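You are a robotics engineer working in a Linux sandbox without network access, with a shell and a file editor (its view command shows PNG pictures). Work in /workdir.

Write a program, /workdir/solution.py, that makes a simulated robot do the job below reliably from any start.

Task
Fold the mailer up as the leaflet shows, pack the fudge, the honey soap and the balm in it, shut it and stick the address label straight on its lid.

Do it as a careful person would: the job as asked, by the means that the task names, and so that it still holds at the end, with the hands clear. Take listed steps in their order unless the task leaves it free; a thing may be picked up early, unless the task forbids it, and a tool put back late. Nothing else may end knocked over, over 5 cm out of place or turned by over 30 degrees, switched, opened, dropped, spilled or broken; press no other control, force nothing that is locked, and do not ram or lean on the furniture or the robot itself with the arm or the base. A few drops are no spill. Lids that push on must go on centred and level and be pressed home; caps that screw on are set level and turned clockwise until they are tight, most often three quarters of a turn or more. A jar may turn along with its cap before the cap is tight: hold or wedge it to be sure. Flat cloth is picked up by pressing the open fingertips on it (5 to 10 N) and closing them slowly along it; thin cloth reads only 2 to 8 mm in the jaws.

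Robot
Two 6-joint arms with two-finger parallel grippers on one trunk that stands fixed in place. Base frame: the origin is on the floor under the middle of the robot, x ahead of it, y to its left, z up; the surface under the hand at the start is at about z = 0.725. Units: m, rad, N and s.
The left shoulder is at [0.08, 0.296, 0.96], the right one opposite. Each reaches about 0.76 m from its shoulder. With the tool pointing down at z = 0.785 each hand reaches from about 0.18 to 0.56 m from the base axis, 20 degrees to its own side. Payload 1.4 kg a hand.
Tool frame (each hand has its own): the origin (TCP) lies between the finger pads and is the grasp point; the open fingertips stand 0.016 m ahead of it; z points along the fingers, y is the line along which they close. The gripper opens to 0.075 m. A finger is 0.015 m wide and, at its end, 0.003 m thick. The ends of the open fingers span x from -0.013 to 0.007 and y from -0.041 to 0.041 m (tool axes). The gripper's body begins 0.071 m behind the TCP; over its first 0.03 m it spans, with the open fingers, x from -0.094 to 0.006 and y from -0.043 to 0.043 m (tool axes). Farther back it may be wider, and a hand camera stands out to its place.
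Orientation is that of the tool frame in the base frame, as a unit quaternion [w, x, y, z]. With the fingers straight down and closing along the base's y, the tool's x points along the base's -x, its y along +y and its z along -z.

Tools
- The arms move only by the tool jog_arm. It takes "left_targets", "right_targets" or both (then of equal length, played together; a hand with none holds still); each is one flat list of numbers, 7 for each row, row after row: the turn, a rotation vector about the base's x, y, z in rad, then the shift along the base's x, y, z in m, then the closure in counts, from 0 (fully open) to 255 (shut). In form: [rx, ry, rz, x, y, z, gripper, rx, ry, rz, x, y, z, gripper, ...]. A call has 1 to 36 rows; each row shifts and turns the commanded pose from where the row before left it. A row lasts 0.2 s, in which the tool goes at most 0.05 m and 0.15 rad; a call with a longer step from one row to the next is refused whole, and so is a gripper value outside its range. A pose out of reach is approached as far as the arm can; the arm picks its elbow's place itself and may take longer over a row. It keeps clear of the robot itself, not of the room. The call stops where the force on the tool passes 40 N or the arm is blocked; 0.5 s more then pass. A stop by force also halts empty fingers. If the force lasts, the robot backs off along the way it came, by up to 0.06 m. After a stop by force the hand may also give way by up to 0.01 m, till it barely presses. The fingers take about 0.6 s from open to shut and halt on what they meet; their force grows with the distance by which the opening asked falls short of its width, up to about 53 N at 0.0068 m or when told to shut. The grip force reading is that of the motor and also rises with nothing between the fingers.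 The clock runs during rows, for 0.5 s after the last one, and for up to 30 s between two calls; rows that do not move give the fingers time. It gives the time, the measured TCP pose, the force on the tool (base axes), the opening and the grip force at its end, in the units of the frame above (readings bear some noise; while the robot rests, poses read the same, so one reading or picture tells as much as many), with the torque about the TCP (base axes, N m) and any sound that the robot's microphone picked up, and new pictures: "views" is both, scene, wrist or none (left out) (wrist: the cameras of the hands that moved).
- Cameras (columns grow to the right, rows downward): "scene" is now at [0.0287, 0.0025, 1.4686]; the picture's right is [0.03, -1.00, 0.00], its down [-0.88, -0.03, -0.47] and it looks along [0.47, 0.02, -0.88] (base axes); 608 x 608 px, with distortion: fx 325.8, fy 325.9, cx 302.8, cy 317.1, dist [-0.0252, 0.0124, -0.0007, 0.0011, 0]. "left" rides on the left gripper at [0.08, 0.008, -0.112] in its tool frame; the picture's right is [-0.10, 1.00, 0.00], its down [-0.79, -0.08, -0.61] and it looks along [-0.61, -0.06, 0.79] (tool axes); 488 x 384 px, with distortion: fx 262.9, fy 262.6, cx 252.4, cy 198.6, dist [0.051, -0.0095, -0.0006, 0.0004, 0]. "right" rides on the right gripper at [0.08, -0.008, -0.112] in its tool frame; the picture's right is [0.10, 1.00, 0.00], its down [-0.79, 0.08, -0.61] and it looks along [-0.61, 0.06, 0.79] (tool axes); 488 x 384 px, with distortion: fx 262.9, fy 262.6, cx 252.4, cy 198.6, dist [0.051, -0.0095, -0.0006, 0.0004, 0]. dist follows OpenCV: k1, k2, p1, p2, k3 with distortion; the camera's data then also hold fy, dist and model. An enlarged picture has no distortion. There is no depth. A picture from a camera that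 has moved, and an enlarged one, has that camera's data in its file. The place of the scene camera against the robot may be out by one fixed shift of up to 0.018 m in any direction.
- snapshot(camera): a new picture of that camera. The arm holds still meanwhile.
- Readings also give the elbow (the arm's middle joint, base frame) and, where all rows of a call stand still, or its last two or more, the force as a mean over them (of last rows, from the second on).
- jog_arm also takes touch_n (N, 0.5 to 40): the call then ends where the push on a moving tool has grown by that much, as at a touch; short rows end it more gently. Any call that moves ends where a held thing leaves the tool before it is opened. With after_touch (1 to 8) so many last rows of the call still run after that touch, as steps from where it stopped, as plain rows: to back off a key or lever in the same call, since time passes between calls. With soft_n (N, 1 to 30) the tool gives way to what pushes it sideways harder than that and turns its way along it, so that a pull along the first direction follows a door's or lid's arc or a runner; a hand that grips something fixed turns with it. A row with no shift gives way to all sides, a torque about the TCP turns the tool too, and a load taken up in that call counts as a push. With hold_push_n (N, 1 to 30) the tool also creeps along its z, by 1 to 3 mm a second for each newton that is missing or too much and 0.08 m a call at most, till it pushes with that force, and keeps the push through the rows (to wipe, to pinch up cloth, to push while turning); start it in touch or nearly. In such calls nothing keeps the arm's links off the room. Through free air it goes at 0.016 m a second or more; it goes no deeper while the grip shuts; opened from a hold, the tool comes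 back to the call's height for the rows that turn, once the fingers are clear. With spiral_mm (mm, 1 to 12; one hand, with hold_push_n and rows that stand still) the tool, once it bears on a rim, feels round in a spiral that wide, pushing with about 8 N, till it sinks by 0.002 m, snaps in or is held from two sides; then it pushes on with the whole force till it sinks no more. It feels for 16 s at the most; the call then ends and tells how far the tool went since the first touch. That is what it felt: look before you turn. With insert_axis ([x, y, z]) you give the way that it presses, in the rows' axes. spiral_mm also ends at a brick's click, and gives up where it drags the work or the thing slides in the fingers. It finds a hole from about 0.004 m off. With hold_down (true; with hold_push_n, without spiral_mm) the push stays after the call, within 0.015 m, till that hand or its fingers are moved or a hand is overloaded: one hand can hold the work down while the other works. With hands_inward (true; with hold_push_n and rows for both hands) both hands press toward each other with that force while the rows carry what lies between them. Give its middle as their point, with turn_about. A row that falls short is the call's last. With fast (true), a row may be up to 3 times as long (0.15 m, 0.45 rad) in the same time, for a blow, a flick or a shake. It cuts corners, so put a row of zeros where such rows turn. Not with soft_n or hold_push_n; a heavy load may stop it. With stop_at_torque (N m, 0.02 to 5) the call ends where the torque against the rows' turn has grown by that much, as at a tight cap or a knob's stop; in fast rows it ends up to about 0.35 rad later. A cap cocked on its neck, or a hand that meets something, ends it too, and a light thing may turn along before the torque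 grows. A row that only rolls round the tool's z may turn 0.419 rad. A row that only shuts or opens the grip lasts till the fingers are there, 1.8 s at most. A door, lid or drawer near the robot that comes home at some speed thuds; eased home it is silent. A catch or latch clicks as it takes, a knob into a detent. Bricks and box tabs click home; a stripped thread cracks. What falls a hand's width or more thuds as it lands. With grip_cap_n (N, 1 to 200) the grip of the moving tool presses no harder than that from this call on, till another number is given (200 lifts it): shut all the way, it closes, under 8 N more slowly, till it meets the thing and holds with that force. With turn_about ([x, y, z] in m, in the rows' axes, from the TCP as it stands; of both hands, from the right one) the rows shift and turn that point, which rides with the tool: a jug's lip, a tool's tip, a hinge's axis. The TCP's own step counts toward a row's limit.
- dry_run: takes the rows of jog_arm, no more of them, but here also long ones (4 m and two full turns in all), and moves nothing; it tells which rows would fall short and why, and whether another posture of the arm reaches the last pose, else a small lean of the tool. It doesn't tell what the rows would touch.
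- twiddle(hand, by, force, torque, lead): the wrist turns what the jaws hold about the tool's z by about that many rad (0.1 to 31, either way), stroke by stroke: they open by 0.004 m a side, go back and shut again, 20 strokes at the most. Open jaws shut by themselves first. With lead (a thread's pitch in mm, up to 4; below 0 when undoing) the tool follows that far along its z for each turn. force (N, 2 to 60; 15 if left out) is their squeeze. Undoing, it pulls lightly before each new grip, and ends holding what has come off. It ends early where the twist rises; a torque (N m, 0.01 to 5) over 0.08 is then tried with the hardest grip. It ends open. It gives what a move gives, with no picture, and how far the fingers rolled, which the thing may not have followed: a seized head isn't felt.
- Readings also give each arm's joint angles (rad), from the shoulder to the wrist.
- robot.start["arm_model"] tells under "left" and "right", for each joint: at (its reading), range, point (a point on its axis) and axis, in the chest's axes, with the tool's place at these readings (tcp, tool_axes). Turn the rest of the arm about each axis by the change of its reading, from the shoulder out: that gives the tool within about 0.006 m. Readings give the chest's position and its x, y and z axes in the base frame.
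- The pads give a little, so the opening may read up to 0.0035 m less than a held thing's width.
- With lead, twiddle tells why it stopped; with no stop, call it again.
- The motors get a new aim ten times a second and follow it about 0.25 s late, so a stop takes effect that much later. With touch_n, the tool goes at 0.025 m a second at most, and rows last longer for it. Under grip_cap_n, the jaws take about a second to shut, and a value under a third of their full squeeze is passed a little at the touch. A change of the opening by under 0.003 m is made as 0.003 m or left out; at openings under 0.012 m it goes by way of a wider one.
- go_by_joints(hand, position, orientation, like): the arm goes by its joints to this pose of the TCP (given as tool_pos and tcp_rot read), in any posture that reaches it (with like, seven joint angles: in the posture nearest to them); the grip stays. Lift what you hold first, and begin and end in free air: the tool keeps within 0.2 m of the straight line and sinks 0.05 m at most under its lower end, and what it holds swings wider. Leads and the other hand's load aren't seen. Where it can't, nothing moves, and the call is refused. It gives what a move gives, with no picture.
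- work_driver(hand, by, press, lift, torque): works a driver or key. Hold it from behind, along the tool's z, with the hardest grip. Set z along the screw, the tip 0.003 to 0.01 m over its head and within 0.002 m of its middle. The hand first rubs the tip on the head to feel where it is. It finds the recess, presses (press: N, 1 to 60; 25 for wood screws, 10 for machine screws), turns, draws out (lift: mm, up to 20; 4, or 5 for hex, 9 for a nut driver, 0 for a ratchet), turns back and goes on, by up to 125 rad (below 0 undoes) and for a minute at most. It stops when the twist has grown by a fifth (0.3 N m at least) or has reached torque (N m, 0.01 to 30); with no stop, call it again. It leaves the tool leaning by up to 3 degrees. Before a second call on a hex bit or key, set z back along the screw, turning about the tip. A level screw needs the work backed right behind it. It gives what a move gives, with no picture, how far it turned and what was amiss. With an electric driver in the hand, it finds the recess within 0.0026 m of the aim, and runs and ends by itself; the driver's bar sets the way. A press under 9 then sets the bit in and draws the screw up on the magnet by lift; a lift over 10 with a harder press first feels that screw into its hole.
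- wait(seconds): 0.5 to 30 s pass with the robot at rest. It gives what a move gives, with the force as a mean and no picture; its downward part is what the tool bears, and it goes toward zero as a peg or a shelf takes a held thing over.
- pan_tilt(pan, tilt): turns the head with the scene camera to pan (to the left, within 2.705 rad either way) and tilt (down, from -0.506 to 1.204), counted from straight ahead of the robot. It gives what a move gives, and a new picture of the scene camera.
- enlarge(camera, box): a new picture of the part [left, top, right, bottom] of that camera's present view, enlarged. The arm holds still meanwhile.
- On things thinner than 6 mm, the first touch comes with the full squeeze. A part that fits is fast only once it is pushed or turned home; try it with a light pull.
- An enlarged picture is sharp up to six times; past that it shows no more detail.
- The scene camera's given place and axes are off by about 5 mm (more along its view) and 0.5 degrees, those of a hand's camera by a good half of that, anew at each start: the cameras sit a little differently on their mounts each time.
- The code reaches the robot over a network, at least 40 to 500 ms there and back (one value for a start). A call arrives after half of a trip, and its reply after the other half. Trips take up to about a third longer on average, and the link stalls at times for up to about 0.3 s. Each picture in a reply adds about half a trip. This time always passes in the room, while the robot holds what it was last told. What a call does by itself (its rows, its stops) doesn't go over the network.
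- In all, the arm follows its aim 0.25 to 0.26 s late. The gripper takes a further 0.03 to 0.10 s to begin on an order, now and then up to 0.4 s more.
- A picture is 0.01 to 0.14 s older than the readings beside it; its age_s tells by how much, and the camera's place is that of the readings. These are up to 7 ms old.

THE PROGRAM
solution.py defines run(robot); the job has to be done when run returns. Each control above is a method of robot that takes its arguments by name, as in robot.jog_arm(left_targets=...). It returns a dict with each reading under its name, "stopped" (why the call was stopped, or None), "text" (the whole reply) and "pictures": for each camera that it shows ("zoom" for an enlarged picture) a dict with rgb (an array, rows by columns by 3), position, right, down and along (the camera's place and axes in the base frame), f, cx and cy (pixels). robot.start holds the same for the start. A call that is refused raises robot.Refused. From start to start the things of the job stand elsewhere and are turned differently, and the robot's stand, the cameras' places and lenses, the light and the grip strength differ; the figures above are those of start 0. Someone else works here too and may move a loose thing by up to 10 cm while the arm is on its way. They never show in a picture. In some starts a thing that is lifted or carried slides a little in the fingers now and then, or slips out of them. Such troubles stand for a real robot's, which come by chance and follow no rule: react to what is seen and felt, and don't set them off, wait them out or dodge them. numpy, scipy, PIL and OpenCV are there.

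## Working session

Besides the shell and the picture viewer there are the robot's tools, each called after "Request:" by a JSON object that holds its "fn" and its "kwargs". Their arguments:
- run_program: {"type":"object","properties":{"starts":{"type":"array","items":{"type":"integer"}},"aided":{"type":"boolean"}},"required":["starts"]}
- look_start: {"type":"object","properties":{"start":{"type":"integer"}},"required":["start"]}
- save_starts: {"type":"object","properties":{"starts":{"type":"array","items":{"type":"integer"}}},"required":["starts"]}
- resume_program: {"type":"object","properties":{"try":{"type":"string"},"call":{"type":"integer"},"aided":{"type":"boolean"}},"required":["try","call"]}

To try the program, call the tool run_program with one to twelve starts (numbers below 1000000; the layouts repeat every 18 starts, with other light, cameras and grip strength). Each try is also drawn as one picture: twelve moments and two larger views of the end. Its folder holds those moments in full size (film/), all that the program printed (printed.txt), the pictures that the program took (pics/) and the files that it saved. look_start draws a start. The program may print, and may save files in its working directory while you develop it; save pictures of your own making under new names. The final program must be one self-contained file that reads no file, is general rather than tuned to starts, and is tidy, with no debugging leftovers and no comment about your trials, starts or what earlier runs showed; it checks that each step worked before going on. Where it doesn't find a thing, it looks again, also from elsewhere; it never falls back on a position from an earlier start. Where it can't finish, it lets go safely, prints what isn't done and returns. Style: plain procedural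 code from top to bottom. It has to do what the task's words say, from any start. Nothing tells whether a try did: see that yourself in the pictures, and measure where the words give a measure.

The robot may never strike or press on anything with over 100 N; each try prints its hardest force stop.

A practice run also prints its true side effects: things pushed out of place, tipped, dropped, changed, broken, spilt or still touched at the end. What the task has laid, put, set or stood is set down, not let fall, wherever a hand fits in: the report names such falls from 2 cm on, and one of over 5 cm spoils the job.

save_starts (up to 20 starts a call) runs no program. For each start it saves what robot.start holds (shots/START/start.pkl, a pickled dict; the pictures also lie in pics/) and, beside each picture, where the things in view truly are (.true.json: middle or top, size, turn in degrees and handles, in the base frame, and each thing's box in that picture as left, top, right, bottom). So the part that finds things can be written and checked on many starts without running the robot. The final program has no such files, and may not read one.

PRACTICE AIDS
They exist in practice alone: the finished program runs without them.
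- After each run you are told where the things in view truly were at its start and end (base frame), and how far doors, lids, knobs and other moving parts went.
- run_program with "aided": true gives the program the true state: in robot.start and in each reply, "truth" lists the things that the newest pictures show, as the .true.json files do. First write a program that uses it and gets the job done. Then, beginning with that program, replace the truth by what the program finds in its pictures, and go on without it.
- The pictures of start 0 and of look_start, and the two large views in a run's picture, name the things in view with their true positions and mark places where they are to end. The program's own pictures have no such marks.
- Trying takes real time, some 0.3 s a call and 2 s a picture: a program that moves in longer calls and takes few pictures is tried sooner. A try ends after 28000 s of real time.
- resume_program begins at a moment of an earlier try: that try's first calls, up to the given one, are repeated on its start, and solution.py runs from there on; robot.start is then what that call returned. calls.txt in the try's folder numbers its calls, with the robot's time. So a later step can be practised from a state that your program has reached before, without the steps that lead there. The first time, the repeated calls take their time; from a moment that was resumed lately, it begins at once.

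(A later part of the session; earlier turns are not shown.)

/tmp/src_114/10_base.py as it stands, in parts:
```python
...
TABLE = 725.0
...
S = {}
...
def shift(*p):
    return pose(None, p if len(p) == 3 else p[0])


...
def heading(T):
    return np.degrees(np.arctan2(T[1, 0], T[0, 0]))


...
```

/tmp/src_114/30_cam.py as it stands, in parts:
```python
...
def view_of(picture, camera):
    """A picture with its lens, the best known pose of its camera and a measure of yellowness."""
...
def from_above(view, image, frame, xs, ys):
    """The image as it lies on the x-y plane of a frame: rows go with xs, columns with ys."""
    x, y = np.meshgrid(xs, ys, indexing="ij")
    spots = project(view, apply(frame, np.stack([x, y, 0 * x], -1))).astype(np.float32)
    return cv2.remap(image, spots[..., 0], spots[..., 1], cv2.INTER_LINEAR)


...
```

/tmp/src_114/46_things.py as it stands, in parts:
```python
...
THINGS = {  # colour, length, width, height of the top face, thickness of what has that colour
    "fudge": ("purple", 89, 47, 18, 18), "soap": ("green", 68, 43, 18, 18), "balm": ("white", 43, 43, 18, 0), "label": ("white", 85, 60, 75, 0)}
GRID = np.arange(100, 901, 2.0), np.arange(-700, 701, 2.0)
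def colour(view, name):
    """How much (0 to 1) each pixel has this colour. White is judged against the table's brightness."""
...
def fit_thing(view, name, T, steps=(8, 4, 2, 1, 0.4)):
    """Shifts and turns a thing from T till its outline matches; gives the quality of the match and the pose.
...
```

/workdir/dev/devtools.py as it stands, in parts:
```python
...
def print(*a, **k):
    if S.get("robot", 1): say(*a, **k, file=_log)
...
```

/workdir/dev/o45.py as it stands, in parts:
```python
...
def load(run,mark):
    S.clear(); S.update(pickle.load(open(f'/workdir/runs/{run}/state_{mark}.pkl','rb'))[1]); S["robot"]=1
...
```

```bash
cd /workdir && cat dev/o24.py | head -40; cat dev/o32.py; python dev/m.py 2 700 r=123_start31 010_scene 2>&1 | tail -1; ls runs/123_start31/pics | head -30; cat dev/m.py
```

```text
exec(open('/workdir/dev/off.py').read())
def things(n):
    d=json.load(open(glob.glob(f'/workdir/shots/{n}/pics/*scene*.true.json')[0]))
    d=d if isinstance(d,list) else d['things']
    return {t['name']:t for t in d}
def pinch(L,al,be,flip):
    return L@shift(-32,0,0)@turn(Y,al)@turn(Z,be)@turn(X,90*flip)@hand((0,0,0),0,90)
shut={n:90.0 for n in PANELS}
if __name__=="__main__":
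  Ls=[]
  for n in range(18):
    t=things(n); l=t.get('address label'); m=t['mailer']
    if l is None: print(n,'no label'); continue
    L=shift(1e3*np.array(l['centre']))@turn(Z,l['yaw']+90); Ls.append(L)
    print(n,'mailer',np.round(1e3*np.array(m['centre'][:2])),m['yaw']+90,'label',L[:2,3],l['yaw']+90, *[f"{k[-5:]} {np.round(1e3*np.array(t[k]['centre'][:2])).astype(int)} {t[k]['yaw']:.0f}" for k in ('fudge','honey soap','balm') if k in t])
  for flip in (1,-1):
    for al in (15,30,45):
      row=[]
      for be in (-60,-30,0,30,45,60,75,90):
        ok=sum(min(gaps("right",pinch(L,al,be,flip),20,None,None)[0].values())>3 for L in Ls)
        pl=''.join('+' if min(gaps("right",pinch(shift(x,y-18,TABLE+68),al,be,flip),0,None,None)[0].values())>3 else '-' for x,y in((380,-20),(430,-20),(480,-20),(430,60),(430,-100)))
        row.append(f"{be}:{ok:2d}{pl}")
      print(flip,al,*row)
exec(open('/workdir/dev/o24.py').read().split('if __name__')[0])
import traceback,time
DEBUG,WHY=1,[]
def truth(*a,**k):pass
st=show=photo=lab=goods=truth
_print=print
def print(*a,**k):
    if S.get("robot",1): _print(*a,**k)
def layout(n):
    s=pickle.load(open(f'/workdir/shots/{n}/start.pkl','rb'))
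    S.clear(); S.update(robot=1,reply=s,scene=np.eye(4),angles={},firm=set(),things={},seen={},clicks=0,**{sd:read_arm(s,sd) for sd in SIDES})
    for sd in SIDES: S[sd]["aim"]=posture(sd,park_pose(sd))
    survey_table(view_of(s["pictures"]["scene"],"scene"))
    t=things(n); l=t['address label']; T=shift(*1e3*np.array(l['centre'][:2]),TABLE)@turn(Z,l['yaw']+90)
    S["things"].update(feeder=block(T @ shift(39, 0, 0), 116, 120, 75), label=block(T @ shift(-30, 0, 66), 25, 60, 9)); S["seen"]["label"]=T
    S["box"]=lying(*1e3*np.array(t['mailer']['centre'][:2]),t['mailer']['yaw']+90)
    return t
A1={"back":86.,"lid":-28.,"left wing":28.,"left back ear":-25.,"right back ear":-25.}
A2={**A1,"front":82.,"back":78.,"left front ear":-14.,"right front ear":-14.}
A3={**A2,"right front ear":88.,"right back ear":88.}
A4={**A3,"left front ear":88.,"left back ear":88.,"front":88.,"back":88.,**{f"left {n}":90. for n in("outer","top","inner")}}
A5={**A4,**{f"right {n}":90. for n in("outer","top","inner")}}
A6={**A5,"lid":-20.,"tuck":78.}
A7={**A6,"right wing":93.,"lid":-15.}
A8={**A7,"left wing":93.}
STAGES={"back":(back_wall_steps,{}),"front":(raise_front_wall,A1),"rears":(right_ear_steps,A2),"lside":(left_side_steps,A3),"rside":(right_side_steps,A4),
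 "pack":(over_tray,A5),"tuck":(tuck_steps,A5),"rwing":(lambda:wing_steps("right"),A6),"lwing":(lambda:wing_steps("left"),A7),"shut":(lid_steps,A8)}
if __name__=="__main__":
    layout(0); S["things"]={}; S["table"]=np.array([[[0,-900]],[[1000,-900]],[[1000,900]],[[0,900]]],np.float32)
    out={}
    for name in sys.argv[1:]:
        steps,A=STAGES[name]; t0=time.time()
        for p in itertools.product(range(280,461,20),range(-60,181,30),(-30,-15,0,15,30)):
            c,sw=rehearse(steps,80,box=lying(*p),angles=A)
            if c<80: out[p]=(c,np.vstack(sw).astype(np.float32))
        pickle.dump(out,open(f'/tmp/map_{name}.pkl','wb')); print(name,len(out),time.time()-t0); out={}
1 (1400, 700)
000_left.json
000_left.png
000_right.json
000_right.png
000_scene.json
000_scene.png
002_scene.json
002_scene.png
003_zoom.json
003_zoom.png
004_scene.json
004_scene.png
005_zoom.json
005_zoom.png
006_scene.json
006_scene.png
007_zoom.json
007_zoom.png
008_scene.json
008_scene.png
009_zoom.json
009_zoom.png
010_scene.json
010_scene.png
011_zoom.json
011_zoom.png
013_left.json
013_left.png
016_left.json
016_left.png
#!/usr/bin/env python3
"""montage: m.py out cols size run pics..."""
import sys,glob
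from PIL import Image,ImageDraw
cols=int(sys.argv[1]);size=int(sys.argv[2]);fs=[]
last=sorted(glob.glob('/workdir/runs/*'))[-1]
for a in sys.argv[3:]:
    if a.startswith('r='): last=glob.glob('/workdir/runs/'+a[2:]+'*')[0];continue
    fs+=sorted(glob.glob(a if '/' in a else last+'/pics/'+a+'.png') or glob.glob(last+'/'+a+'.png'))
rows=(len(fs)+cols-1)//cols
ims=[Image.open(f).convert('RGB') for f in fs]
h=max(int(size*i.height/i.width) for i in ims)
W=Image.new('RGB',(cols*size,rows*h))
for i,(f,im) in enumerate(zip(fs,ims)):
    im=im.resize((size,int(size*im.height/im.width)),Image.LANCZOS);ImageDraw.Draw(im).text((3,3),f.split('/')[-1],fill=(255,0,255))
    W.paste(im,((i%cols)*size,(i//cols)*h))
W.save('/workdir/pics/m.png');print(len(fs),W.size)
```

```bash
cd /workdir && python dev/m.py 2 760 runs/123_start31/pics/010_scene.png runs/123_start30/pics/682_scene.png runs/123_start31/pics/011_zoom.png runs/123_start30/pics/683_zoom.png; cat dev/off.py
```

```text
4 (1520, 1520)
"""offline: exec this to get the source, arms of start 0 and clearance checks"""
import sys,pickle,json,glob
exec(''.join(open(f).read() for f in sorted(glob.glob('/workdir/src/*.py'))))
np.set_printoptions(precision=1, suppress=True, linewidth=220)
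_st=pickle.load(open('/workdir/shots/0/start.pkl','rb'))
for _s in SIDES: S[_s]=read_arm(_st,_s)
def line(a,b,r,step=8):
    a,b=vec(*a),vec(*b);n=int(np.linalg.norm(b-a)/step)+2
    return [(*(a+(b-a)*t),r) for t in np.linspace(0,1,n)]
def hand_balls(w):
    out={}
    for nm,sg in(('fA',-1),('fB',1)):
        P=[]
        for h in list(range(1,30,4))+list(range(30,75,6)):
            t=np.interp(h,[0,15,28,42,58,68],[3,5,8,13,19,24]);xb=np.interp(h,[0,20,40,60,70],[-4,-24,-42,-62,-95])
            for y in(1,t-1): P+=line((6,sg*(w/2+y),-h),(xb+1,sg*(w/2+y),-h),1,6)
        out[nm]=np.array(P)
    hw=max(43,w/2+24);P=[]
    for y in np.linspace(-43+12,43-12,6):P+=line((-88,y,-88),(-6,y,-88),12)
    for sg in(-1,1):P+=line((-93,sg*(hw-7),-78),(-1,sg*(hw-7),-78),7)
    out['plate']=np.array(P)
    out['motor']=np.array(line((-44,0,-110),(-44,0,-185),31)+line((-82,0,-105),(-82,0,-115),15))
    out['cam']=np.array(line((-15,0,-139),(86,0,-135),5)+[(86,0,-135,18)])
    return out
def balls(side,q,w):
    T,pts,ax=chain(S[side],q)
    out={k:np.c_[apply(T,v[:,:3]),v[:,3]] for k,v in hand_balls(w).items()}
    c=apply(T,(-44,0,-183));o=-ax[4]
    out['wrist']=np.array(line(c+30*o,c+62*o,35)+line(c+45*o,pts[3],38))
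    out['fore']=np.array(line(pts[3],pts[2],40,15));out['upper']=np.array(line(pts[2],pts[1],42,15))
    return out
def poly_dist(P,poly):
    a=poly;b=np.roll(poly,-1,0);d=b-a
    t=np.clip(((P[:,None]-a)*d).sum(2)/((d*d).sum(1)+1e-9),0,1)
    dist=np.linalg.norm(P[:,None]-(a+t[...,None]*d),axis=2).min(1)
    cross=((a[:,1]>P[:,None,1])!=(b[:,1]>P[:,None,1]))&(P[:,None,0]<a[:,0]+(P[:,None,1]-a[:,1])*d[:,0]/(d[:,1]+1e-9))
    return np.where(cross.sum(1)%2==1,0,dist)
MARG={'cam':15,'plate':9,'motor':15,'fA':17,'fB':17,'wrist':0,'fore':0}
def gaps(side,T,w,box,angles,skip=(),other=None,q0=None):
    q,e=solve(S[side],T,S[side]['at'] if q0 is None else q0)
    if e>1: return {'UNREACH':-e},q
    lo,hi=S[side]['range'].T;m=np.degrees(np.minimum(q-lo,hi-q))
    G={f'j{m.argmin()+1}':m.min()}
    B=balls(side,q,w)
    P=np.vstack([v for k,v in B.items() if k not in('upper',)]);names=np.array(sum([[k]*len(v) for k,v in B.items() if k!='upper'],[]))
    fing=(names=='fA')|(names=='fB')
    def put(tag,d):
        i=d.argmin();G[f'{names[i]}-{tag}']=d[i]
    put('table',P[:,2]-P[:,3]-TABLE+fing*15)
    put('robot',np.hypot(np.maximum(P[:,0]-151,0),np.maximum(np.abs(P[:,2]-827)-20,0))-P[:,3]-np.array([MARG[k] for k in names]))
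    for nm in PANELS if angles is not None else ():
        L=apply(inv(box@panel_pose(nm,angles)),P[:,:3])
        d=np.hypot(poly_dist(L[:,:2],PANELS[nm][3]),np.maximum(np.abs(L[:,2]-1.5)-1.5,0))-P[:,3]
        put(nm,d+fing*(100 if nm in skip else 5))
    if other is not None:
        os_=OTHER[side];key=other[0].tobytes()
        if key not in _oc:
            qo,_=solve(S[os_],other[0],S[os_]['at']);O=balls(os_,qo,other[1]);_oc[key]=(np.vstack(list(O.values())),sum([[k]*len(v) for k,v in O.items()],[]))
        O,on_=_oc[key]
        D=cdist(P[:,:3],O[:,:3])-P[:,None,3]-O[None,:,3];i,j=np.unravel_index(D.argmin(),D.shape)
        G[f'{names[i]}/{on_[j]}']=D[i,j]-OM
    return G,q
_oc={};OM=15
from scipy.spatial.distance import cdist
def report(side,T,w,box,angles,skip=(),other=None,margin=15,q0=None):
    G,q=gaps(side,T,w,box,angles,skip,other,q0)
    return ', '.join(f'{k} {v:.0f}' for i,(k,v) in enumerate(sorted(G.items(),key=lambda kv:kv[1])) if v<margin or i==0),q
```

View /workdir/pics/m.png

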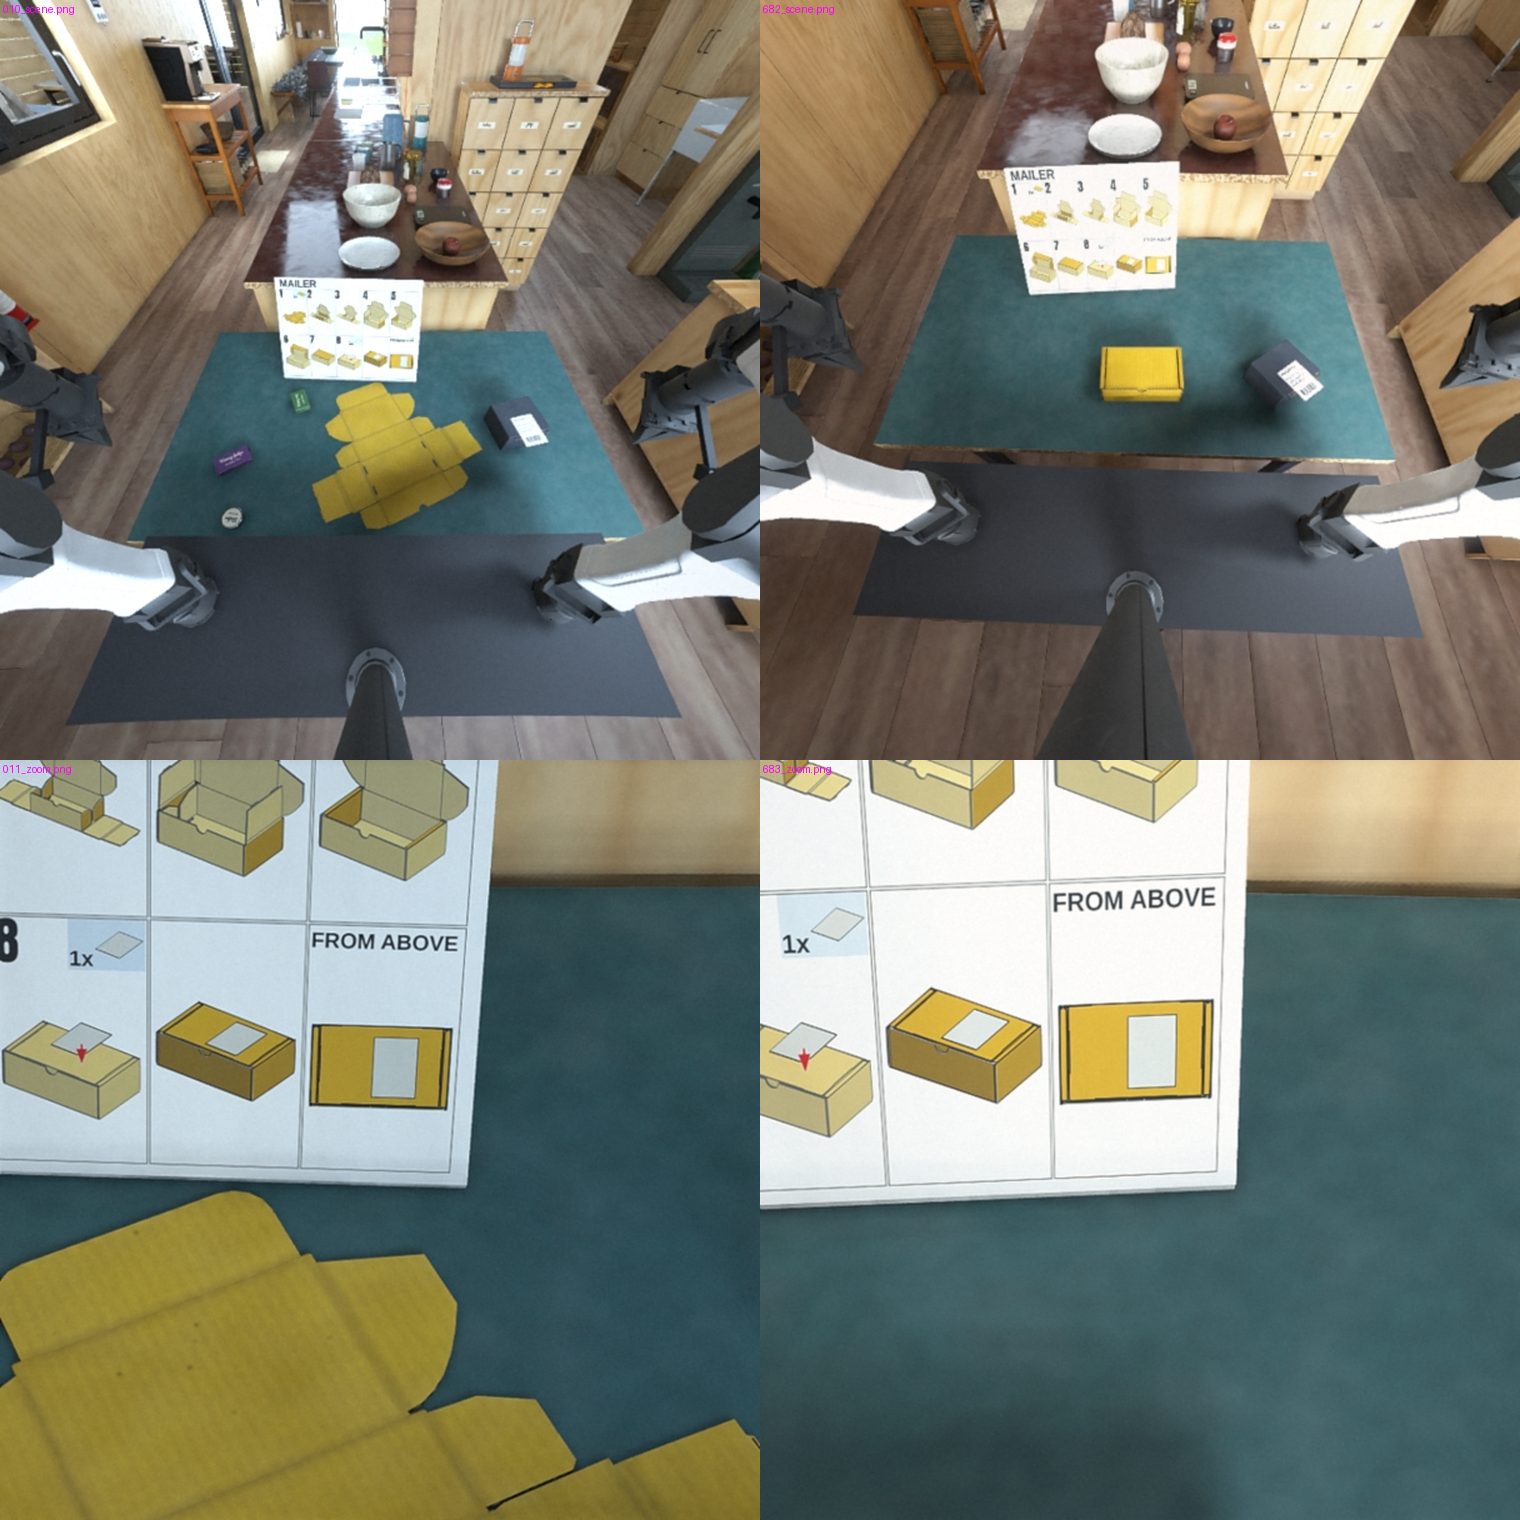

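```bash
cd /workdir && cat > dev/o48.py <<'E'
exec(open('/workdir/dev/off.py').read())
from PIL import Image
def pic(path):
    d=json.load(open(path+'.json')); d['rgb']=np.array(Image.open(path+'.png').convert('RGB'))
    return d
S.update(scene=np.eye(4),things={})
if __name__=="__main__":
  for p in ('runs/123_start31/pics/010_scene','runs/123_start30/pics/682_scene'):
    d=pic(p); print({k:v for k,v in d.items() if k!='rgb'})
    v=view_of(d,'scene')
    name='label'
    tint, length, width, top, _ = THINGS[name]
    image = colour(v, tint)
    r = np.hypot(*np.meshgrid(*[np.arange(-70, 71, 2.0)] * 2))
    inner, outer = r < width / 2, np.abs(r - np.hypot(length, width * (length != width)) / 2 - 11) < 5
    flat = from_above(v, image, shift(0, 0, TABLE + top), *GRID)
    score = cv2.filter2D(flat, -1, (inner / inner.sum() - outer / outer.sum()).astype(np.float32))
    for k in range(6):
        i, j = np.unravel_index(score.argmax(), score.shape)
        q,T=fit_thing(v, name, shift(GRID[0][i], GRID[1][j], TABLE)); print(round(score.max(),2),round(q,2),T[:2,3],heading(T))
        cv2.circle(score, (int(j), int(i)), 25, 0, -1)
    cv2.imwrite('/workdir/pics/w%s.png'%p[14:16],cv2.resize(np.uint8(255*image),None,fx=1.3,fy=1.3))
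E
python dev/o48.py; python dev/m.py 2 760 pics/w31.png pics/w30.png
```

```text
{'position': [0.0404, -0.0004, 1.4803], 'right': [-0.0039, -1.0, 0.0], 'down': [-0.8037, 0.0031, -0.595], 'along': [0.595, -0.0023, -0.8037], 'f': 244.0, 'cx': 302.8, 'cy': 317.1, 'fy': 244.1, 'dist': [-0.0252, 0.0124, -0.0007, 0.0011, 0], 'model': 'radial', 'age_s': 0.046}
1.0 0.56 [ 436.1 -388.5] 14.1
0.7 0.6 [625.8 -72.4] 89.10000000000001
0.61 0.32 [111.2 438.5] 37.49999999999999
0.56 0.38 [640.9 236.2] 89.4
0.55 0.33 [  97.4 -687.9] 141.0
0.54 0.39 [630.5  -1.3] 89.10000000000001
{'position': [0.0254, 0.0028, 1.4658], 'right': [0.0391, -0.9992, 0.0], 'down': [-0.8975, -0.0351, -0.4395], 'along': [0.4392, 0.0172, -0.8982], 'f': 265.2, 'cx': 302.8, 'cy': 317.1, 'fy': 265.2, 'dist': [-0.0252, 0.0124, -0.0007, 0.0011, 0], 'model': 'radial', 'age_s': 0.034}
0.99 0.46 [ 405.2 -353.6] 35.4
0.69 0.55 [702.6 -28.4] 95.10000000000001
0.64 0.27 [ 906.1 -243.2] 81.0
0.6 0.25 [ 905.5 -406. ] 92.1
0.59 0.41 [672.5 285.1] 98.4
0.57 0.22 [ 332.4 -547. ] -0.9000000000000002
2 (1520, 760)
```

View /workdir/pics/m.png

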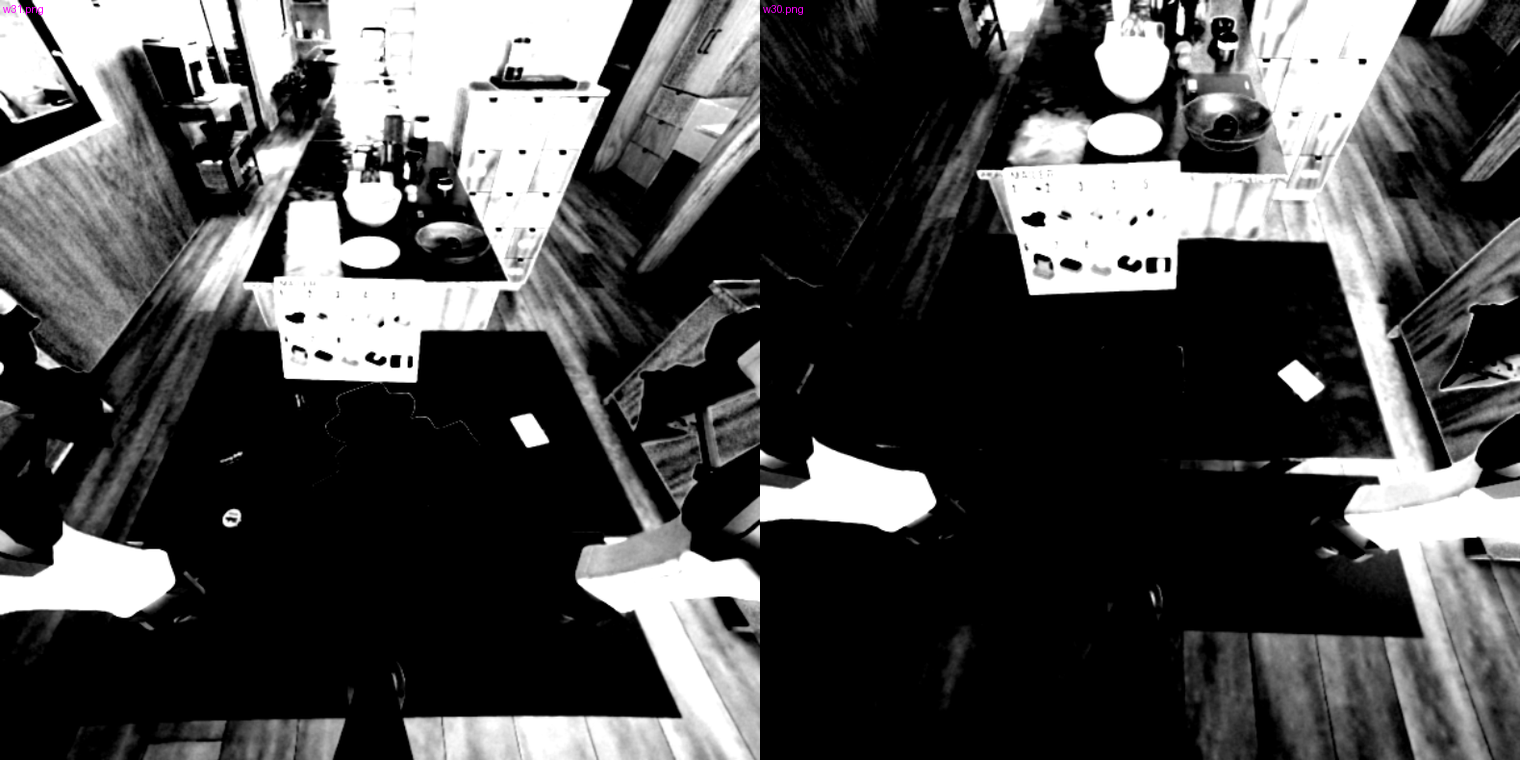

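```bash
cd /workdir && cat > dev/o49.py <<'E'
exec(open('/workdir/dev/o48.py').read().split('if __name__')[0])
import os
TN={'fudge':'fudge','soap':'honey soap','balm':'balm','label':'address label'}
rows={n:[] for n in TN}
for n in sorted(map(int,os.listdir('shots'))):
    s=pickle.load(open(f'shots/{n}/start.pkl','rb')); v=view_of(s['pictures']['scene'],'scene')
    d=json.load(open(glob.glob(f'shots/{n}/pics/*scene*.true.json')[0])); d=d if isinstance(d,list) else d['things']; t={x['name']:x for x in d}
    for name in TN:
        tint, length, width, top, _ = THINGS[name]
        image = colour(v, tint)
        r = np.hypot(*np.meshgrid(*[np.arange(-70, 71, 2.0)] * 2))
        inner, outer = r < width / 2, np.abs(r - np.hypot(length, width * (length != width)) / 2 - 11) < 5
        flat = from_above(v, image, shift(0, 0, TABLE + top), *GRID)
        score = cv2.filter2D(flat, -1, (inner / inner.sum() - outer / outer.sum()).astype(np.float32))
        tr,fa=(0,0),[(0,0,0,0)]
        for k in range(4):
            if score.max()<0.25: break
            i, j = np.unravel_index(score.argmax(), score.shape)
            q,T=fit_thing(v, name, shift(GRID[0][i], GRID[1][j], TABLE))
            if TN[name] in t and np.linalg.norm(T[:2,3]-1e3*np.array(t[TN[name]]['centre'][:2]))<35: tr=max(tr,(score.max(),q))
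            else: fa.append((score.max(),q,*T[:2,3]))
            cv2.circle(score, (int(j), int(i)), 25, 0, -1)
        f=max(fa,key=lambda a:a[0]+a[1])
        rows[name].append(f"{n}:{tr[0]:.2f}/{tr[1]:.2f}|{f[0]:.2f}/{f[1]:.2f}"+(f"@{f[2]:.0f},{f[3]:.0f}" if f[0]+f[1]>0.9*(tr[0]+tr[1]) else ""))
for k,v in rows.items(): print(k,' '.join(v)); print()
E
python dev/o49.py
```

```text
fudge 0:0.95/0.86|0.00/0.00 1:0.67/0.23|0.00/0.00 2:0.74/0.86|0.00/0.00 3:0.84/0.86|0.00/0.00 4:0.72/0.13|0.00/0.00 5:0.95/0.78|0.00/0.00 6:0.88/0.88|0.00/0.00 7:0.49/0.33|0.39/0.17 8:0.90/0.82|0.00/0.00 9:0.94/0.86|0.00/0.00 10:0.94/0.59|0.00/0.00 11:0.78/0.78|0.00/0.00 12:0.00/0.00|0.70/0.20@503,469 13:0.92/0.82|0.00/0.00 14:0.00/0.00|0.00/0.00 15:1.00/0.48|0.00/0.00 16:0.90/0.84|0.00/0.00 17:0.80/0.86|0.00/0.00 30:0.91/0.60|0.00/0.00 31:0.97/0.72|0.00/0.00 100:0.91/0.38|0.00/0.00 101:0.82/0.90|0.00/0.00 102:0.57/0.20|0.70/0.23@503,470 103:0.93/0.76|0.00/0.00 104:0.91/0.76|0.00/0.00 105:0.99/0.74|0.00/0.00 106:0.95/0.89|0.00/0.00 107:0.99/0.65|0.00/0.00 108:0.93/0.75|0.00/0.00 109:0.85/0.24|0.00/0.00 110:0.78/0.88|0.00/0.00 111:0.91/0.85|0.00/0.00 112:0.89/0.73|0.00/0.00 113:0.95/0.85|0.00/0.00 114:0.82/0.87|0.00/0.00 115:0.86/0.22|0.00/0.00 116:0.70/0.31|0.00/0.00 117:0.83/0.84|0.00/0.00

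soap 0:0.95/0.77|0.00/0.00 1:0.76/0.58|0.00/0.00 2:0.00/0.00|0.77/0.20@379,383 3:0.60/0.31|0.00/0.00 4:0.96/0.77|0.00/0.00 5:0.93/0.71|0.00/0.00 6:0.68/0.54|0.00/0.00 7:0.88/0.78|0.00/0.00 8:0.93/0.81|0.00/0.00 9:0.93/0.75|0.00/0.00 10:0.95/0.65|0.00/0.00 11:0.84/0.25|0.00/0.00 12:0.91/0.75|0.00/0.00 13:0.26/0.12|0.38/0.18@587,274 14:0.89/0.67|0.00/0.00 15:0.91/0.63|0.00/0.00 16:0.90/0.74|0.00/0.00 17:0.84/0.67|0.00/0.00 30:0.90/0.71|0.00/0.00 31:0.66/0.29|0.00/0.00 100:0.95/0.72|0.00/0.00 101:0.83/0.32|0.00/0.00 102:0.91/0.73|0.00/0.00 103:0.00/0.00|0.00/0.00 104:0.95/0.76|0.00/0.00 105:0.95/0.80|0.00/0.00 106:0.88/0.83|0.00/0.00 107:0.96/0.39|0.00/0.00 108:0.97/0.79|0.00/0.00 109:0.81/0.70|0.00/0.00 110:0.94/0.61|0.00/0.00 111:0.78/0.33|0.00/0.00 112:0.77/0.43|0.00/0.00 113:0.94/0.69|0.00/0.00 114:0.86/0.51|0.00/0.00 115:0.89/0.84|0.00/0.00 116:0.95/0.79|0.00/0.00 117:0.80/0.65|0.00/0.00

balm 0:0.90/0.84|0.55/0.37 1:0.81/0.75|0.51/0.35 2:0.81/0.62|0.55/0.44 3:0.74/0.82|0.52/0.41 4:0.81/0.90|0.92/0.64@316,-76 5:0.98/0.75|0.62/0.47 6:0.61/0.67|0.94/0.61@291,-58 7:0.00/0.00|0.53/0.36@678,-201 8:0.95/0.76|0.79/0.37 9:0.70/0.84|0.78/0.45 10:0.65/0.72|0.84/0.31 11:0.79/0.85|0.57/0.44 12:0.00/0.00|0.63/0.49@758,-71 13:0.63/0.73|0.51/0.45 14:0.90/0.85|0.55/0.36 15:0.88/0.68|0.68/0.33 16:0.68/0.82|0.56/0.41 17:0.00/0.00|0.65/0.39@730,179 30:0.67/0.77|0.74/0.59@351,-31 31:0.00/0.00|0.72/0.43@333,-226 100:0.84/0.84|0.65/0.46 101:0.84/0.88|0.59/0.40 102:0.74/0.84|0.64/0.52 103:0.73/0.80|0.51/0.39 104:0.88/0.84|0.62/0.41 105:0.00/0.00|0.67/0.45@363,-353 106:0.77/0.86|0.72/0.52 107:0.00/0.00|0.75/0.38@899,-155 108:0.95/0.77|0.54/0.40 109:0.92/0.82|0.65/0.32 110:0.92/0.66|0.93/0.69@412,-157 111:0.77/0.88|0.51/0.34 112:0.86/0.87|0.92/0.62 113:0.98/0.70|0.53/0.41 114:0.57/0.68|0.68/0.38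 115:0.75/0.83|0.56/0.40 116:0.93/0.85|0.55/0.40 117:0.66/0.77|0.71/0.56

label 0:0.97/0.78|0.69/0.53 1:1.00/0.65|0.78/0.50 2:1.00/0.56|0.82/0.45 3:0.84/0.56|0.73/0.53 4:0.00/0.00|0.75/0.43@701,129 5:1.00/0.46|0.74/0.52 6:0.63/0.38|0.76/0.39@582,106 7:0.00/0.00|0.62/0.48@624,74 8:0.79/0.54|0.77/0.42 9:1.00/0.71|0.74/0.47 10:0.00/0.00|0.67/0.45@786,-113 11:0.65/0.50|0.73/0.40@666,6 12:1.00/0.44|0.75/0.49 13:1.00/0.49|0.64/0.41 14:1.00/0.73|0.68/0.56 15:0.75/0.30|0.69/0.34@582,157 16:0.92/0.37|0.64/0.43 17:0.84/0.41|0.78/0.24 30:0.81/0.35|0.67/0.46@695,178 31:1.00/0.50|0.81/0.62@626,-72 100:0.00/0.00|0.66/0.38@631,80 101:0.99/0.49|0.71/0.49 102:1.00/0.60|0.76/0.39 103:1.00/0.48|0.76/0.44 104:0.98/0.55|0.71/0.45 105:0.86/0.25|0.72/0.36@593,147 106:0.99/0.43|0.94/0.31 107:0.92/0.52|0.75/0.58@672,133 108:1.00/0.63|0.77/0.40 109:0.89/0.47|0.90/0.31 110:0.92/0.45|0.67/0.49 111:0.99/0.47|0.73/0.54 112:0.00/0.00|0.72/0.39@694,125 113:1.00/0.46|0.87/0.45@564,-283 114:0.00/0.00|0.79/0.48@93,421 115:0.00/0.00|0.65/0.48@625,83 116:0.99/0.74|0.76/0.57 117:1.00/0.56|0.81/0.42
```

```bash
cd /workdir && for n in fudge soap balm label; do echo $n $(grep -h "found $n" runs/1[0-2]*/log.txt | awk '{print $NF}' | sort -n | tr '\n' ' '); done; for n in fudge soap balm; do echo hover $n $(grep -h "hover $n" runs/1[0-2]*/log.txt | awk '{print $3}' | sort -n | tr '\n' ' '); done; echo hover label $(grep -h "hover label" runs/1[0-2]*/log.txt | awk '{print $3}' | sort -n | tr '\n' ' '); grep -E "found (soap|balm|fudge).* 0\.[0-5][0-9]?$" runs/1[0-2]*/log.txt
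```

```text
fudge 0.37 0.38 0.38 0.38 0.39 0.62 0.73 0.73 0.74 0.78 0.8 0.81 0.88 0.89 0.89 0.9 0.9 0.9 0.9 0.9 0.91 0.92 0.92 0.92 0.92 0.92 0.92 0.92 0.93 0.93 0.93 0.93 0.93 0.93 0.93 0.94 0.94 0.94 0.95 0.95 0.96 0.96 0.96 0.96 0.96 0.96 0.96 0.97 0.97 0.97 0.98 0.98 0.98 0.98 0.98 0.99 0.99 0.99 0.99 0.99
soap 0.49 0.49 0.49 0.51 0.52 0.57 0.59 0.59 0.59 0.59 0.59 0.6 0.6 0.61 0.61 0.63 0.63 0.63 0.65 0.66 0.66 0.67 0.71 0.72 0.72 0.74 0.74 0.74 0.74 0.74 0.75 0.76 0.78 0.78 0.78 0.81 0.85 0.86 0.86 0.9 0.9 0.9 0.91 0.93 0.93 0.93 0.94 0.96 0.96 0.96 0.97 0.98 0.98
balm 0.45 0.45 0.45 0.5 0.51 0.51 0.51 0.51 0.53 0.53 0.55 0.63 0.67 0.69 0.69 0.69 0.72 0.73 0.74 0.75 0.76 0.76 0.76 0.77 0.78 0.78 0.79 0.79 0.79 0.79 0.8 0.82 0.82 0.82 0.82 0.83 0.83 0.83 0.83 0.83 0.84 0.84 0.84 0.84 0.85 0.85 0.92 0.93 0.94 0.94 0.94 0.94 0.94 0.94 0.95
label 0.29 0.29 0.29 0.29 0.34 0.34 0.35 0.35 0.35 0.35 0.35 0.35 0.35 0.62 0.69 0.69 0.69 0.74 0.74 0.74 0.75 0.76 0.77 0.78 0.79 0.79 0.82 0.82 0.82 0.84 0.84 0.84 0.84 0.84 0.84 0.85 0.87 0.88 0.88 0.88 0.88 0.88 0.88 0.88 0.88 0.89 0.89 0.89 0.89 0.9 0.9 0.91 0.91 0.91 0.91 0.91 0.92 0.92 0.93 0.93 0.94 0.94 0.94 0.94 0.97 0.97 0.97 0.97 0.97 0.97 0.97 0.97 0.98 0.98 0.98 0.98
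hover fudge 0.0 0.0 0.04 0.14 0.2 0.6 0.64 0.64 0.65 0.66 0.67 0.69 0.7 0.77 0.79 0.79 0.8 0.8 0.81 0.81 0.82 0.83 0.83 0.83 0.84 0.84 0.85 0.85 0.85 0.85 0.85 0.85 0.86 0.87 0.87 0.87 0.87 0.87 0.87 0.87 0.88 0.88 0.88 0.88 0.89 0.89 0.89 0.89 0.89 0.9 0.9 0.91 0.92 0.93 0.94
hover soap 0.0 0.02 0.1 0.44 0.51 0.56 0.59 0.59 0.6 0.62 0.62 0.63 0.65 0.66 0.67 0.67 0.68 0.68 0.69 0.7 0.7 0.7 0.7 0.71 0.71 0.71 0.72 0.75 0.75 0.75 0.75 0.75 0.76 0.77 0.78 0.79 0.79 0.83 0.86
hover balm 0.71 0.73 0.73 0.74 0.76 0.77 0.81 0.81 0.81 0.83 0.83 0.83 0.84 0.84 0.84 0.85 0.85 0.85 0.85 0.85 0.86 0.87 0.87 0.87 0.87 0.88 0.88 0.88 0.88 0.89 0.89 0.89 0.89 0.9 0.93 0.95 0.95
hover label 0.02 0.02 0.02 0.02 0.02 0.02 0.02 0.02 0.48 0.49 0.53 0.55 0.57 0.58 0.64 0.64 0.64 0.68 0.71 0.71 0.71 0.75 0.76 0.78 0.78 0.79 0.79 0.8 0.81 0.82 0.83 0.83
runs/100_start5/log.txt:   found soap [308.2 273. ] 142 0.59
runs/106_start10/log.txt:   found balm [254.8 244.6] 0 0.51
runs/106_start10/log.txt:   found balm [254.8 244.6] 0 0.51
runs/106_start3/log.txt:   found soap [217.1 239.7] 129 0.49
runs/106_start5/log.txt:   found soap [308.2 273. ] 142 0.59
runs/109_start10/log.txt:   found balm [254.8 244.6] 0 0.51
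runs/109_start3/log.txt:   found soap [217.1 239.7] 128 0.49
runs/109_start5/log.txt:   found soap [308.2 273. ] 142 0.59
runs/110_start10/log.txt:   found balm [254.8 244.6] 0 0.51
runs/110_start3/log.txt:   found soap [217.1 239.7] 128 0.49
runs/110_start5/log.txt:   found soap [308.2 273. ] 142 0.59
runs/114_start28/log.txt:   found balm [242.4 260. ] 0 0.5
runs/114_start28/log.txt:   found balm [242.  259.6] 0 0.53
runs/114_start28/log.txt:   found soap [387.1 360.1] 135 0.51
runs/114_start33/log.txt:   found balm [220.6 434. ] 0 0.45
runs/114_start33/log.txt:   found balm [220.6 434. ] 0 0.45
runs/114_start33/log.txt:   found balm [220.6 434. ] 0 0.45
runs/123_start29/log.txt:   found soap [539.6 207.2] 81 0.59
runs/123_start29/log.txt:   found soap [537.3 476.9] 2 0.57
runs/123_start31/log.txt:   found balm [243.6 347.6] 0 0.53
runs/123_start31/log.txt:   found fudge [439.8 480.8] 93 0.37
runs/123_start31/log.txt:   found fudge [435.2 482.7] 91 0.39
runs/123_start31/log.txt:   found fudge [436.6 481. ] 92 0.38
runs/123_start31/log.txt:   found balm [246.6 348.6] 0 0.55
runs/123_start31/log.txt:   found fudge [466.8 480.7] 91 0.38
runs/123_start31/log.txt:   found fudge [466.3 480.5] 90 0.38
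runs/123_start31/log.txt:   found soap [563.8 446. ] -2 0.52
```

```bash
cd /workdir && cat src/48_route.py
```

```text
# ---------------------------------------------------------------- keeping clear of things

BODY = np.array([(86, 0, -135, 20), *[(x, y, -86, 12) for x in (-4, -33, -62, -90) for y in (-43, 0, 43)], (-44, 0, -125, 31),
                 (-44, 0, -152, 31), (-44, 0, -180, 31), (-82, 0, -110, 15), (15, 0, -138, 8), (50, 0, -136, 8)], float)
FINGER = np.array([(1, 2, -5, 6), (-5, 3, -19, 11), (-3, 5, -38, 10), (-25, 5, -40, 13), (-4, 9, -60, 12), (-28, 9, -60, 14), (-52, 9, -64, 14)], float)
DETOURS = sorted(itertools.product((0, -70, -140), (0, 70, 140, -70), (0, 60, 120, 200)), key=np.linalg.norm)


def bulk(side, q, width):
    """Middles and radii of balls that fill camera, hand, fingers, load, wrist and forearm, in this order."""
    T, points, axes = chain(S[side], q)
    finger = FINGER + (0, width / 2, 0, 0)
    balls = np.vstack([BODY, finger, finger * (1, -1, 1, 1), *S[side]["load"]])
    wrist = apply(T, (-44, 0, -183)) - 45 * axes[4]
    arm = [wrist, (wrist + points[3]) / 2, *np.linspace(points[3], points[2], 6)]
    return np.vstack([apply(T, balls[:, :3]), arm]), np.r_[balls[:, 3], [39] * len(arm)]


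def true_bulk(side, q, width):
    arm = S[side]
    p, r = bulk(side, q + arm["error"][:6], width)
    return apply(mount(arm, arm["error"]), p), r


def ease(side, q):
    """How comfortable a posture is: the least of the degrees left in the joints and the millimetres to the robot and the table."""
    low, high = S[side]["range"].T
    p, r = bulk(side, q, 0.0)
    _, points, _ = chain(S[side], q)
    margins = r + np.r_[26, [10] * (len(p) - 9), [0] * 8]
    trunk = np.hypot(np.maximum(p[:, 0] - 151, 0), np.maximum(np.abs(p[:, 2] - 827) - 20, 0))
    column = np.vstack([np.linspace(points[0] * (1, 1, 0) + 850 * Z, points[1], 5), np.linspace(points[1], points[2], 8)])
    own = np.linalg.norm(p[:-6, None] - column, axis=2).min(1) - margins[:-6] - 40
    p, r = true_bulk(side, q, 0.0)
    table = (p[:, 2] - r)[np.r_[:len(BODY), -8:0]].min() - TABLE + 4
    return min(np.degrees(np.minimum(q - low, high - q)).min(), (trunk - margins).min(), own.min(), table)


def leeway(side, T):
    q = posture(side, T)
    return -100.0 if q is None else ease(side, q)


def block(T, length, width, height):
    """Points that fill a block standing on T."""
    return apply(T, list(itertools.product(*(np.linspace(a, b, int((b - a) / 14) + 2) for a, b in
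                                             ((-length / 2, length / 2), (-width / 2, width / 2), (0, height))))))


def panel_points(outline):
    grid = itertools.product(*(np.arange(a + 7, b, 14) for a, b in zip(outline.min(0), outline.max(0))))
    inner = [(u, v, CARD / 2) for u, v in grid if cv2.pointPolygonTest(outline.astype(np.float32), (float(u), float(v)), False) > 0]
    return np.vstack([*inner, rim_samples(outline, 9.0)[0]] if inner else [rim_samples(outline, 9.0)[0]])


SHEETS = {name: panel_points(panel[3]) for name, panel in PANELS.items()}


def mailer_points(box, angles):
    return np.vstack([apply(box @ panel_pose(name, angles), SHEETS[name]) for name in PANELS])


def room(side, q, width, tree):
    """How far (mm) the arm keeps from these obstacles."""
    p, r = true_bulk(side, q, width)
    return (tree.query(p)[0] - r).min()


def apart(side, q, width):
    """How far (mm) the arm keeps from the other one."""
    other = OTHER[side]
    (p, r), (p2, r2) = bulk(side, q, width), bulk(other, S[other]["aim"], S[other]["width"])
    return (np.linalg.norm(p[:, None] - p2, axis=2) - r[:, None] - r2).min()


def route(side, goal, width):
    """Postures that lead to the goal posture clear of everything, by the smallest detour that does."""
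    arm, tree = S[side], cKDTree(np.vstack([mailer_points(S["box"], S["angles"]), *S["things"].values()]))

    def margin(q):
        return min(room(side, q, width, tree), apart(side, q, width) - 5, ease(side, q) + 18, true_tip(arm, q)[2, 3] - TABLE)

    def worst(stops, bar):
        least = np.inf
        for a, b in zip(stops, stops[1:]):
            for s in np.linspace(0, 1, int(np.abs(b - a).max() / 0.05) + 3)[1:]:
                least = min(least, margin(a + s * (b - a)))
                if least < bar:
                    return least
        return least

    wanted, best = min(22, margin(arm["aim"]) - 3, margin(goal) - 3), (-np.inf, None)
    for (x, y, z), shares in itertools.product(DETOURS, ((0.5,), (0, 1), (0.75,), (0.25,))):
        by = [arm["aim"] + s * (goal - arm["aim"]) for s in shares]
        stops = [solve(arm, shift(x, SIGN[side] * y, z) @ true_tip(arm, q), q)[0] for q in by] + [goal]
        best = max(best, (worst([arm["aim"], *stops], best[0]), stops), key=lambda found: found[0])
        if best[0] >= wanted:
            break
    if (x, y, z) != (0, 0, 0): print("   detour", side, (x, y, z), shares, round(best[0]), round(wanted))  #D
    expect(best[0] >= min(0, wanted - 5), f"the {side} hand finds no free way")
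    return best[1]


def travel(goals, width=None):
    """Takes each hand ({side: pose}) through free air. After a stop, the robot is told the goal outright as well."""
    for side, goal in goals.items():
        arm, q = S[side], posture(side, goal)
        expect(q is not None, f"the {side} hand cannot reach {np.round(goal[:3, 3])}")
        wide = arm["width"] if width is None else width
        if np.abs(q - arm["aim"]).max() > 0.002 or wide != arm["width"]:
            stops = route(side, q, max(wide, arm["width"])) if S["robot"] else [q]
            go(side, *[(stop, wide) for stop in stops], speed=220, settle=1)
        if arm["lost"] and S["robot"]:
            T = chain(arm, q)[0] @ shift(0, 0, -TIP)
            w = rotvec(T)
            half = np.linalg.norm(w) / 2
            with contextlib.suppress(S["robot"].Refused):
                S["reply"] = S["robot"].go_by_joints(hand=side, position=(T[:3, 3] / 1e3).tolist(), like=np.insert(q, 2, 0.0).tolist(),
                                                     orientation=np.r_[np.cos(half), np.sin(half) * unit(w)].tolist())
                arm.update(aim=q, sent=T, lost=False)
        expect(gap(tip(side), goal)[0] < 30, f"the {side} hand did not get to {np.round(goal[:3, 3])}")


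def park_pose(side):
    return hand((300, SIGN[side] * 480, 980), SIGN[side] * 20, 15)


def park(*sides):
    travel({side: park_pose(side) for side in sides})


# ---------------------------------------------------------------- rehearsing steps, to choose where to do them

def on_top(point):
    """How far inside the table's edge a point lies."""
    return cv2.pointPolygonTest(S["table"], (float(point[0]), float(point[1])), True)


def cramp(margin, wanted):
    S["strain"] += max(0.0, wanted - margin) ** 2 / wanted
    if DEBUG and margin < wanted - 1: S["why"].append((round(max(0.0, wanted - margin) ** 2 / wanted), [f.name for f in traceback.extract_stack()[-5:-1]], wanted, round(margin)))  #D
    expect(S["strain"] < S["bar"], "too cramped")


def mime(paths):
    """Takes the hands along their paths in thought only."""
    for side, path in paths.items():
        arm = S[side]
        for item in path:
            place, arm["width"] = place_and_width(item, arm["aim"], arm["width"])
            arm["aim"], short = (place, 0.0) if place.ndim == 1 else solve(arm, place)
            cramp(ease(side, arm["aim"]) - short, 6)
            cramp(room(side, arm["aim"], arm["width"], S["tree"]), 15)
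            cramp(apart(side, arm["aim"], arm["width"]) + S["closeness"], 15)
            S["swept"].append(np.c_[true_bulk(side, arm["aim"], arm["width"])])
            if (p := aim(side)[:3, 3])[2] < TABLE + 8:
                cramp(on_top(p), 12)


def mind(box):
    """Checks, in a rehearsal, that the mailer would lie on the table and clear of other things."""
    if not S["robot"]:
        points = mailer_points(box, S["angles"])
        S["swept"].append(np.c_[points, np.full(len(points), 10.0)])
        cramp(40 * S["tree"].query(points, distance_upper_bound=20)[0].min(), 640)
        cramp(min(on_top(p) for p in apply(box, [(-30, -90, 0), (-30, 90, 0)])), 10)


def rehearse(steps, bar=np.inf, **state):
    """How cramped these steps would be from the present state with these changes (0 is best), and balls that fill the room they take."""
    real = dict(S)
    S.update({side: dict(S[side]) for side in SIDES}, robot=None, strain=0.0, swept=[], bar=bar, closeness=25 * bool(state), **state)
    S.update(angles=dict(S["angles"]), firm=set(S["firm"]), things=dict(S["things"]), tree=cKDTree(np.vstack([*S["things"].values(), 0 * X])))
    S["why"] = WHY; WHY.clear()  #D
    try:
        if state:
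            mind(S["box"])
        steps()
        return S["strain"], S["swept"]
    except Failed as why:
        WHY.append((999, str(why)))  #D
        return np.inf, S["swept"]
    finally:
        S.clear()
        S.update(real)


def least_cramped(choices, steps):
    """The choice with which steps(choice) is least cramped; of nearly equal ones, the earliest."""
    best = (np.inf, choices[0])
    for choice in choices:
        best = min(best, (rehearse(lambda: steps(choice), best[0] - 0.5)[0], choice), key=lambda found: found[0])
        if best[0] < 0.5:
            break
    return best[1]


def lying(x, y, yaw):
    return shift(x, y, TABLE) @ turn(Z, yaw)


def best_place(steps, usual, **state):
    """The place for the mailer where these steps are least cramped: where it lies, or one round a usual place (x, y, yaw)."""
    def oddness(offset):
        return np.linalg.norm(np.multiply(offset, (0.06, 0.03, 0.25)))

    def cost(offset):
        if offset not in costs:
            bar = min(costs.values(), default=np.inf) - oddness(offset)
            costs[offset] = oddness(offset) + rehearse(steps, bar, box=lying(*usual + offset), **state)[0]
        return costs[offset]

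    usual, costs = usual + np.r_[(S["left"]["error"][9:11] + S["right"]["error"][9:11]) / 2, 0], {}
    staying = oddness(np.r_[S["box"][:2, 3], heading(S["box"])] - usual) + rehearse(steps, box=S["box"], **state)[0] - 5
    if staying < 0:
        return S["box"]
    best = min(sorted(itertools.product((0, -32, 32, 64), (0, -48, 48, 96, 144), (0, 16, -16)), key=oddness), key=cost)
    for step in (2, 1):
        moves = [s * step * d for d in np.diag((8, 12, 4)) for s in (1, -1)]
        while cost(better := min((tuple(best + d) for d in moves), key=cost)) < cost(best):
            best = better
    if DEBUG: print("  place", usual + best, round(cost(best), 1), "staying", round(staying, 1), len(costs), rehearse(steps, box=lying(*usual + best), **state) and sorted(WHY, reverse=True)[:3])  #D
    return S["box"] if staying <= cost(best) else lying(*usual + best)
```

```bash
cd /workdir && cat > dev/o50.py <<'E'
exec(open('/workdir/dev/o48.py').read().split('if __name__')[0])
ims=[]
for p,t in (('114_start33/pics/009_zoom','white'),('110_start10/pics/009_zoom','white'),('110_start3/pics/007_zoom','green'),('110_start5/pics/007_zoom','green'),('123_start31/pics/009_zoom','white'),('123_start29/pics/007_zoom','green')):
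    v=view_of(pic('runs/'+p),'scene'); n=v['rgb'].shape[0]; c=slice(n//4,3*n//4)
    a=v['rgb'][c,c,::-1]; b=np.repeat(255*colour(v,t)[c,c,None],3,2)
    ims.append(cv2.resize(np.uint8(np.vstack([a,b])),(260,520)))
cv2.imwrite('pics/m.png',np.hstack(ims))
E
python dev/o50.py
```

```text
(no output)
```

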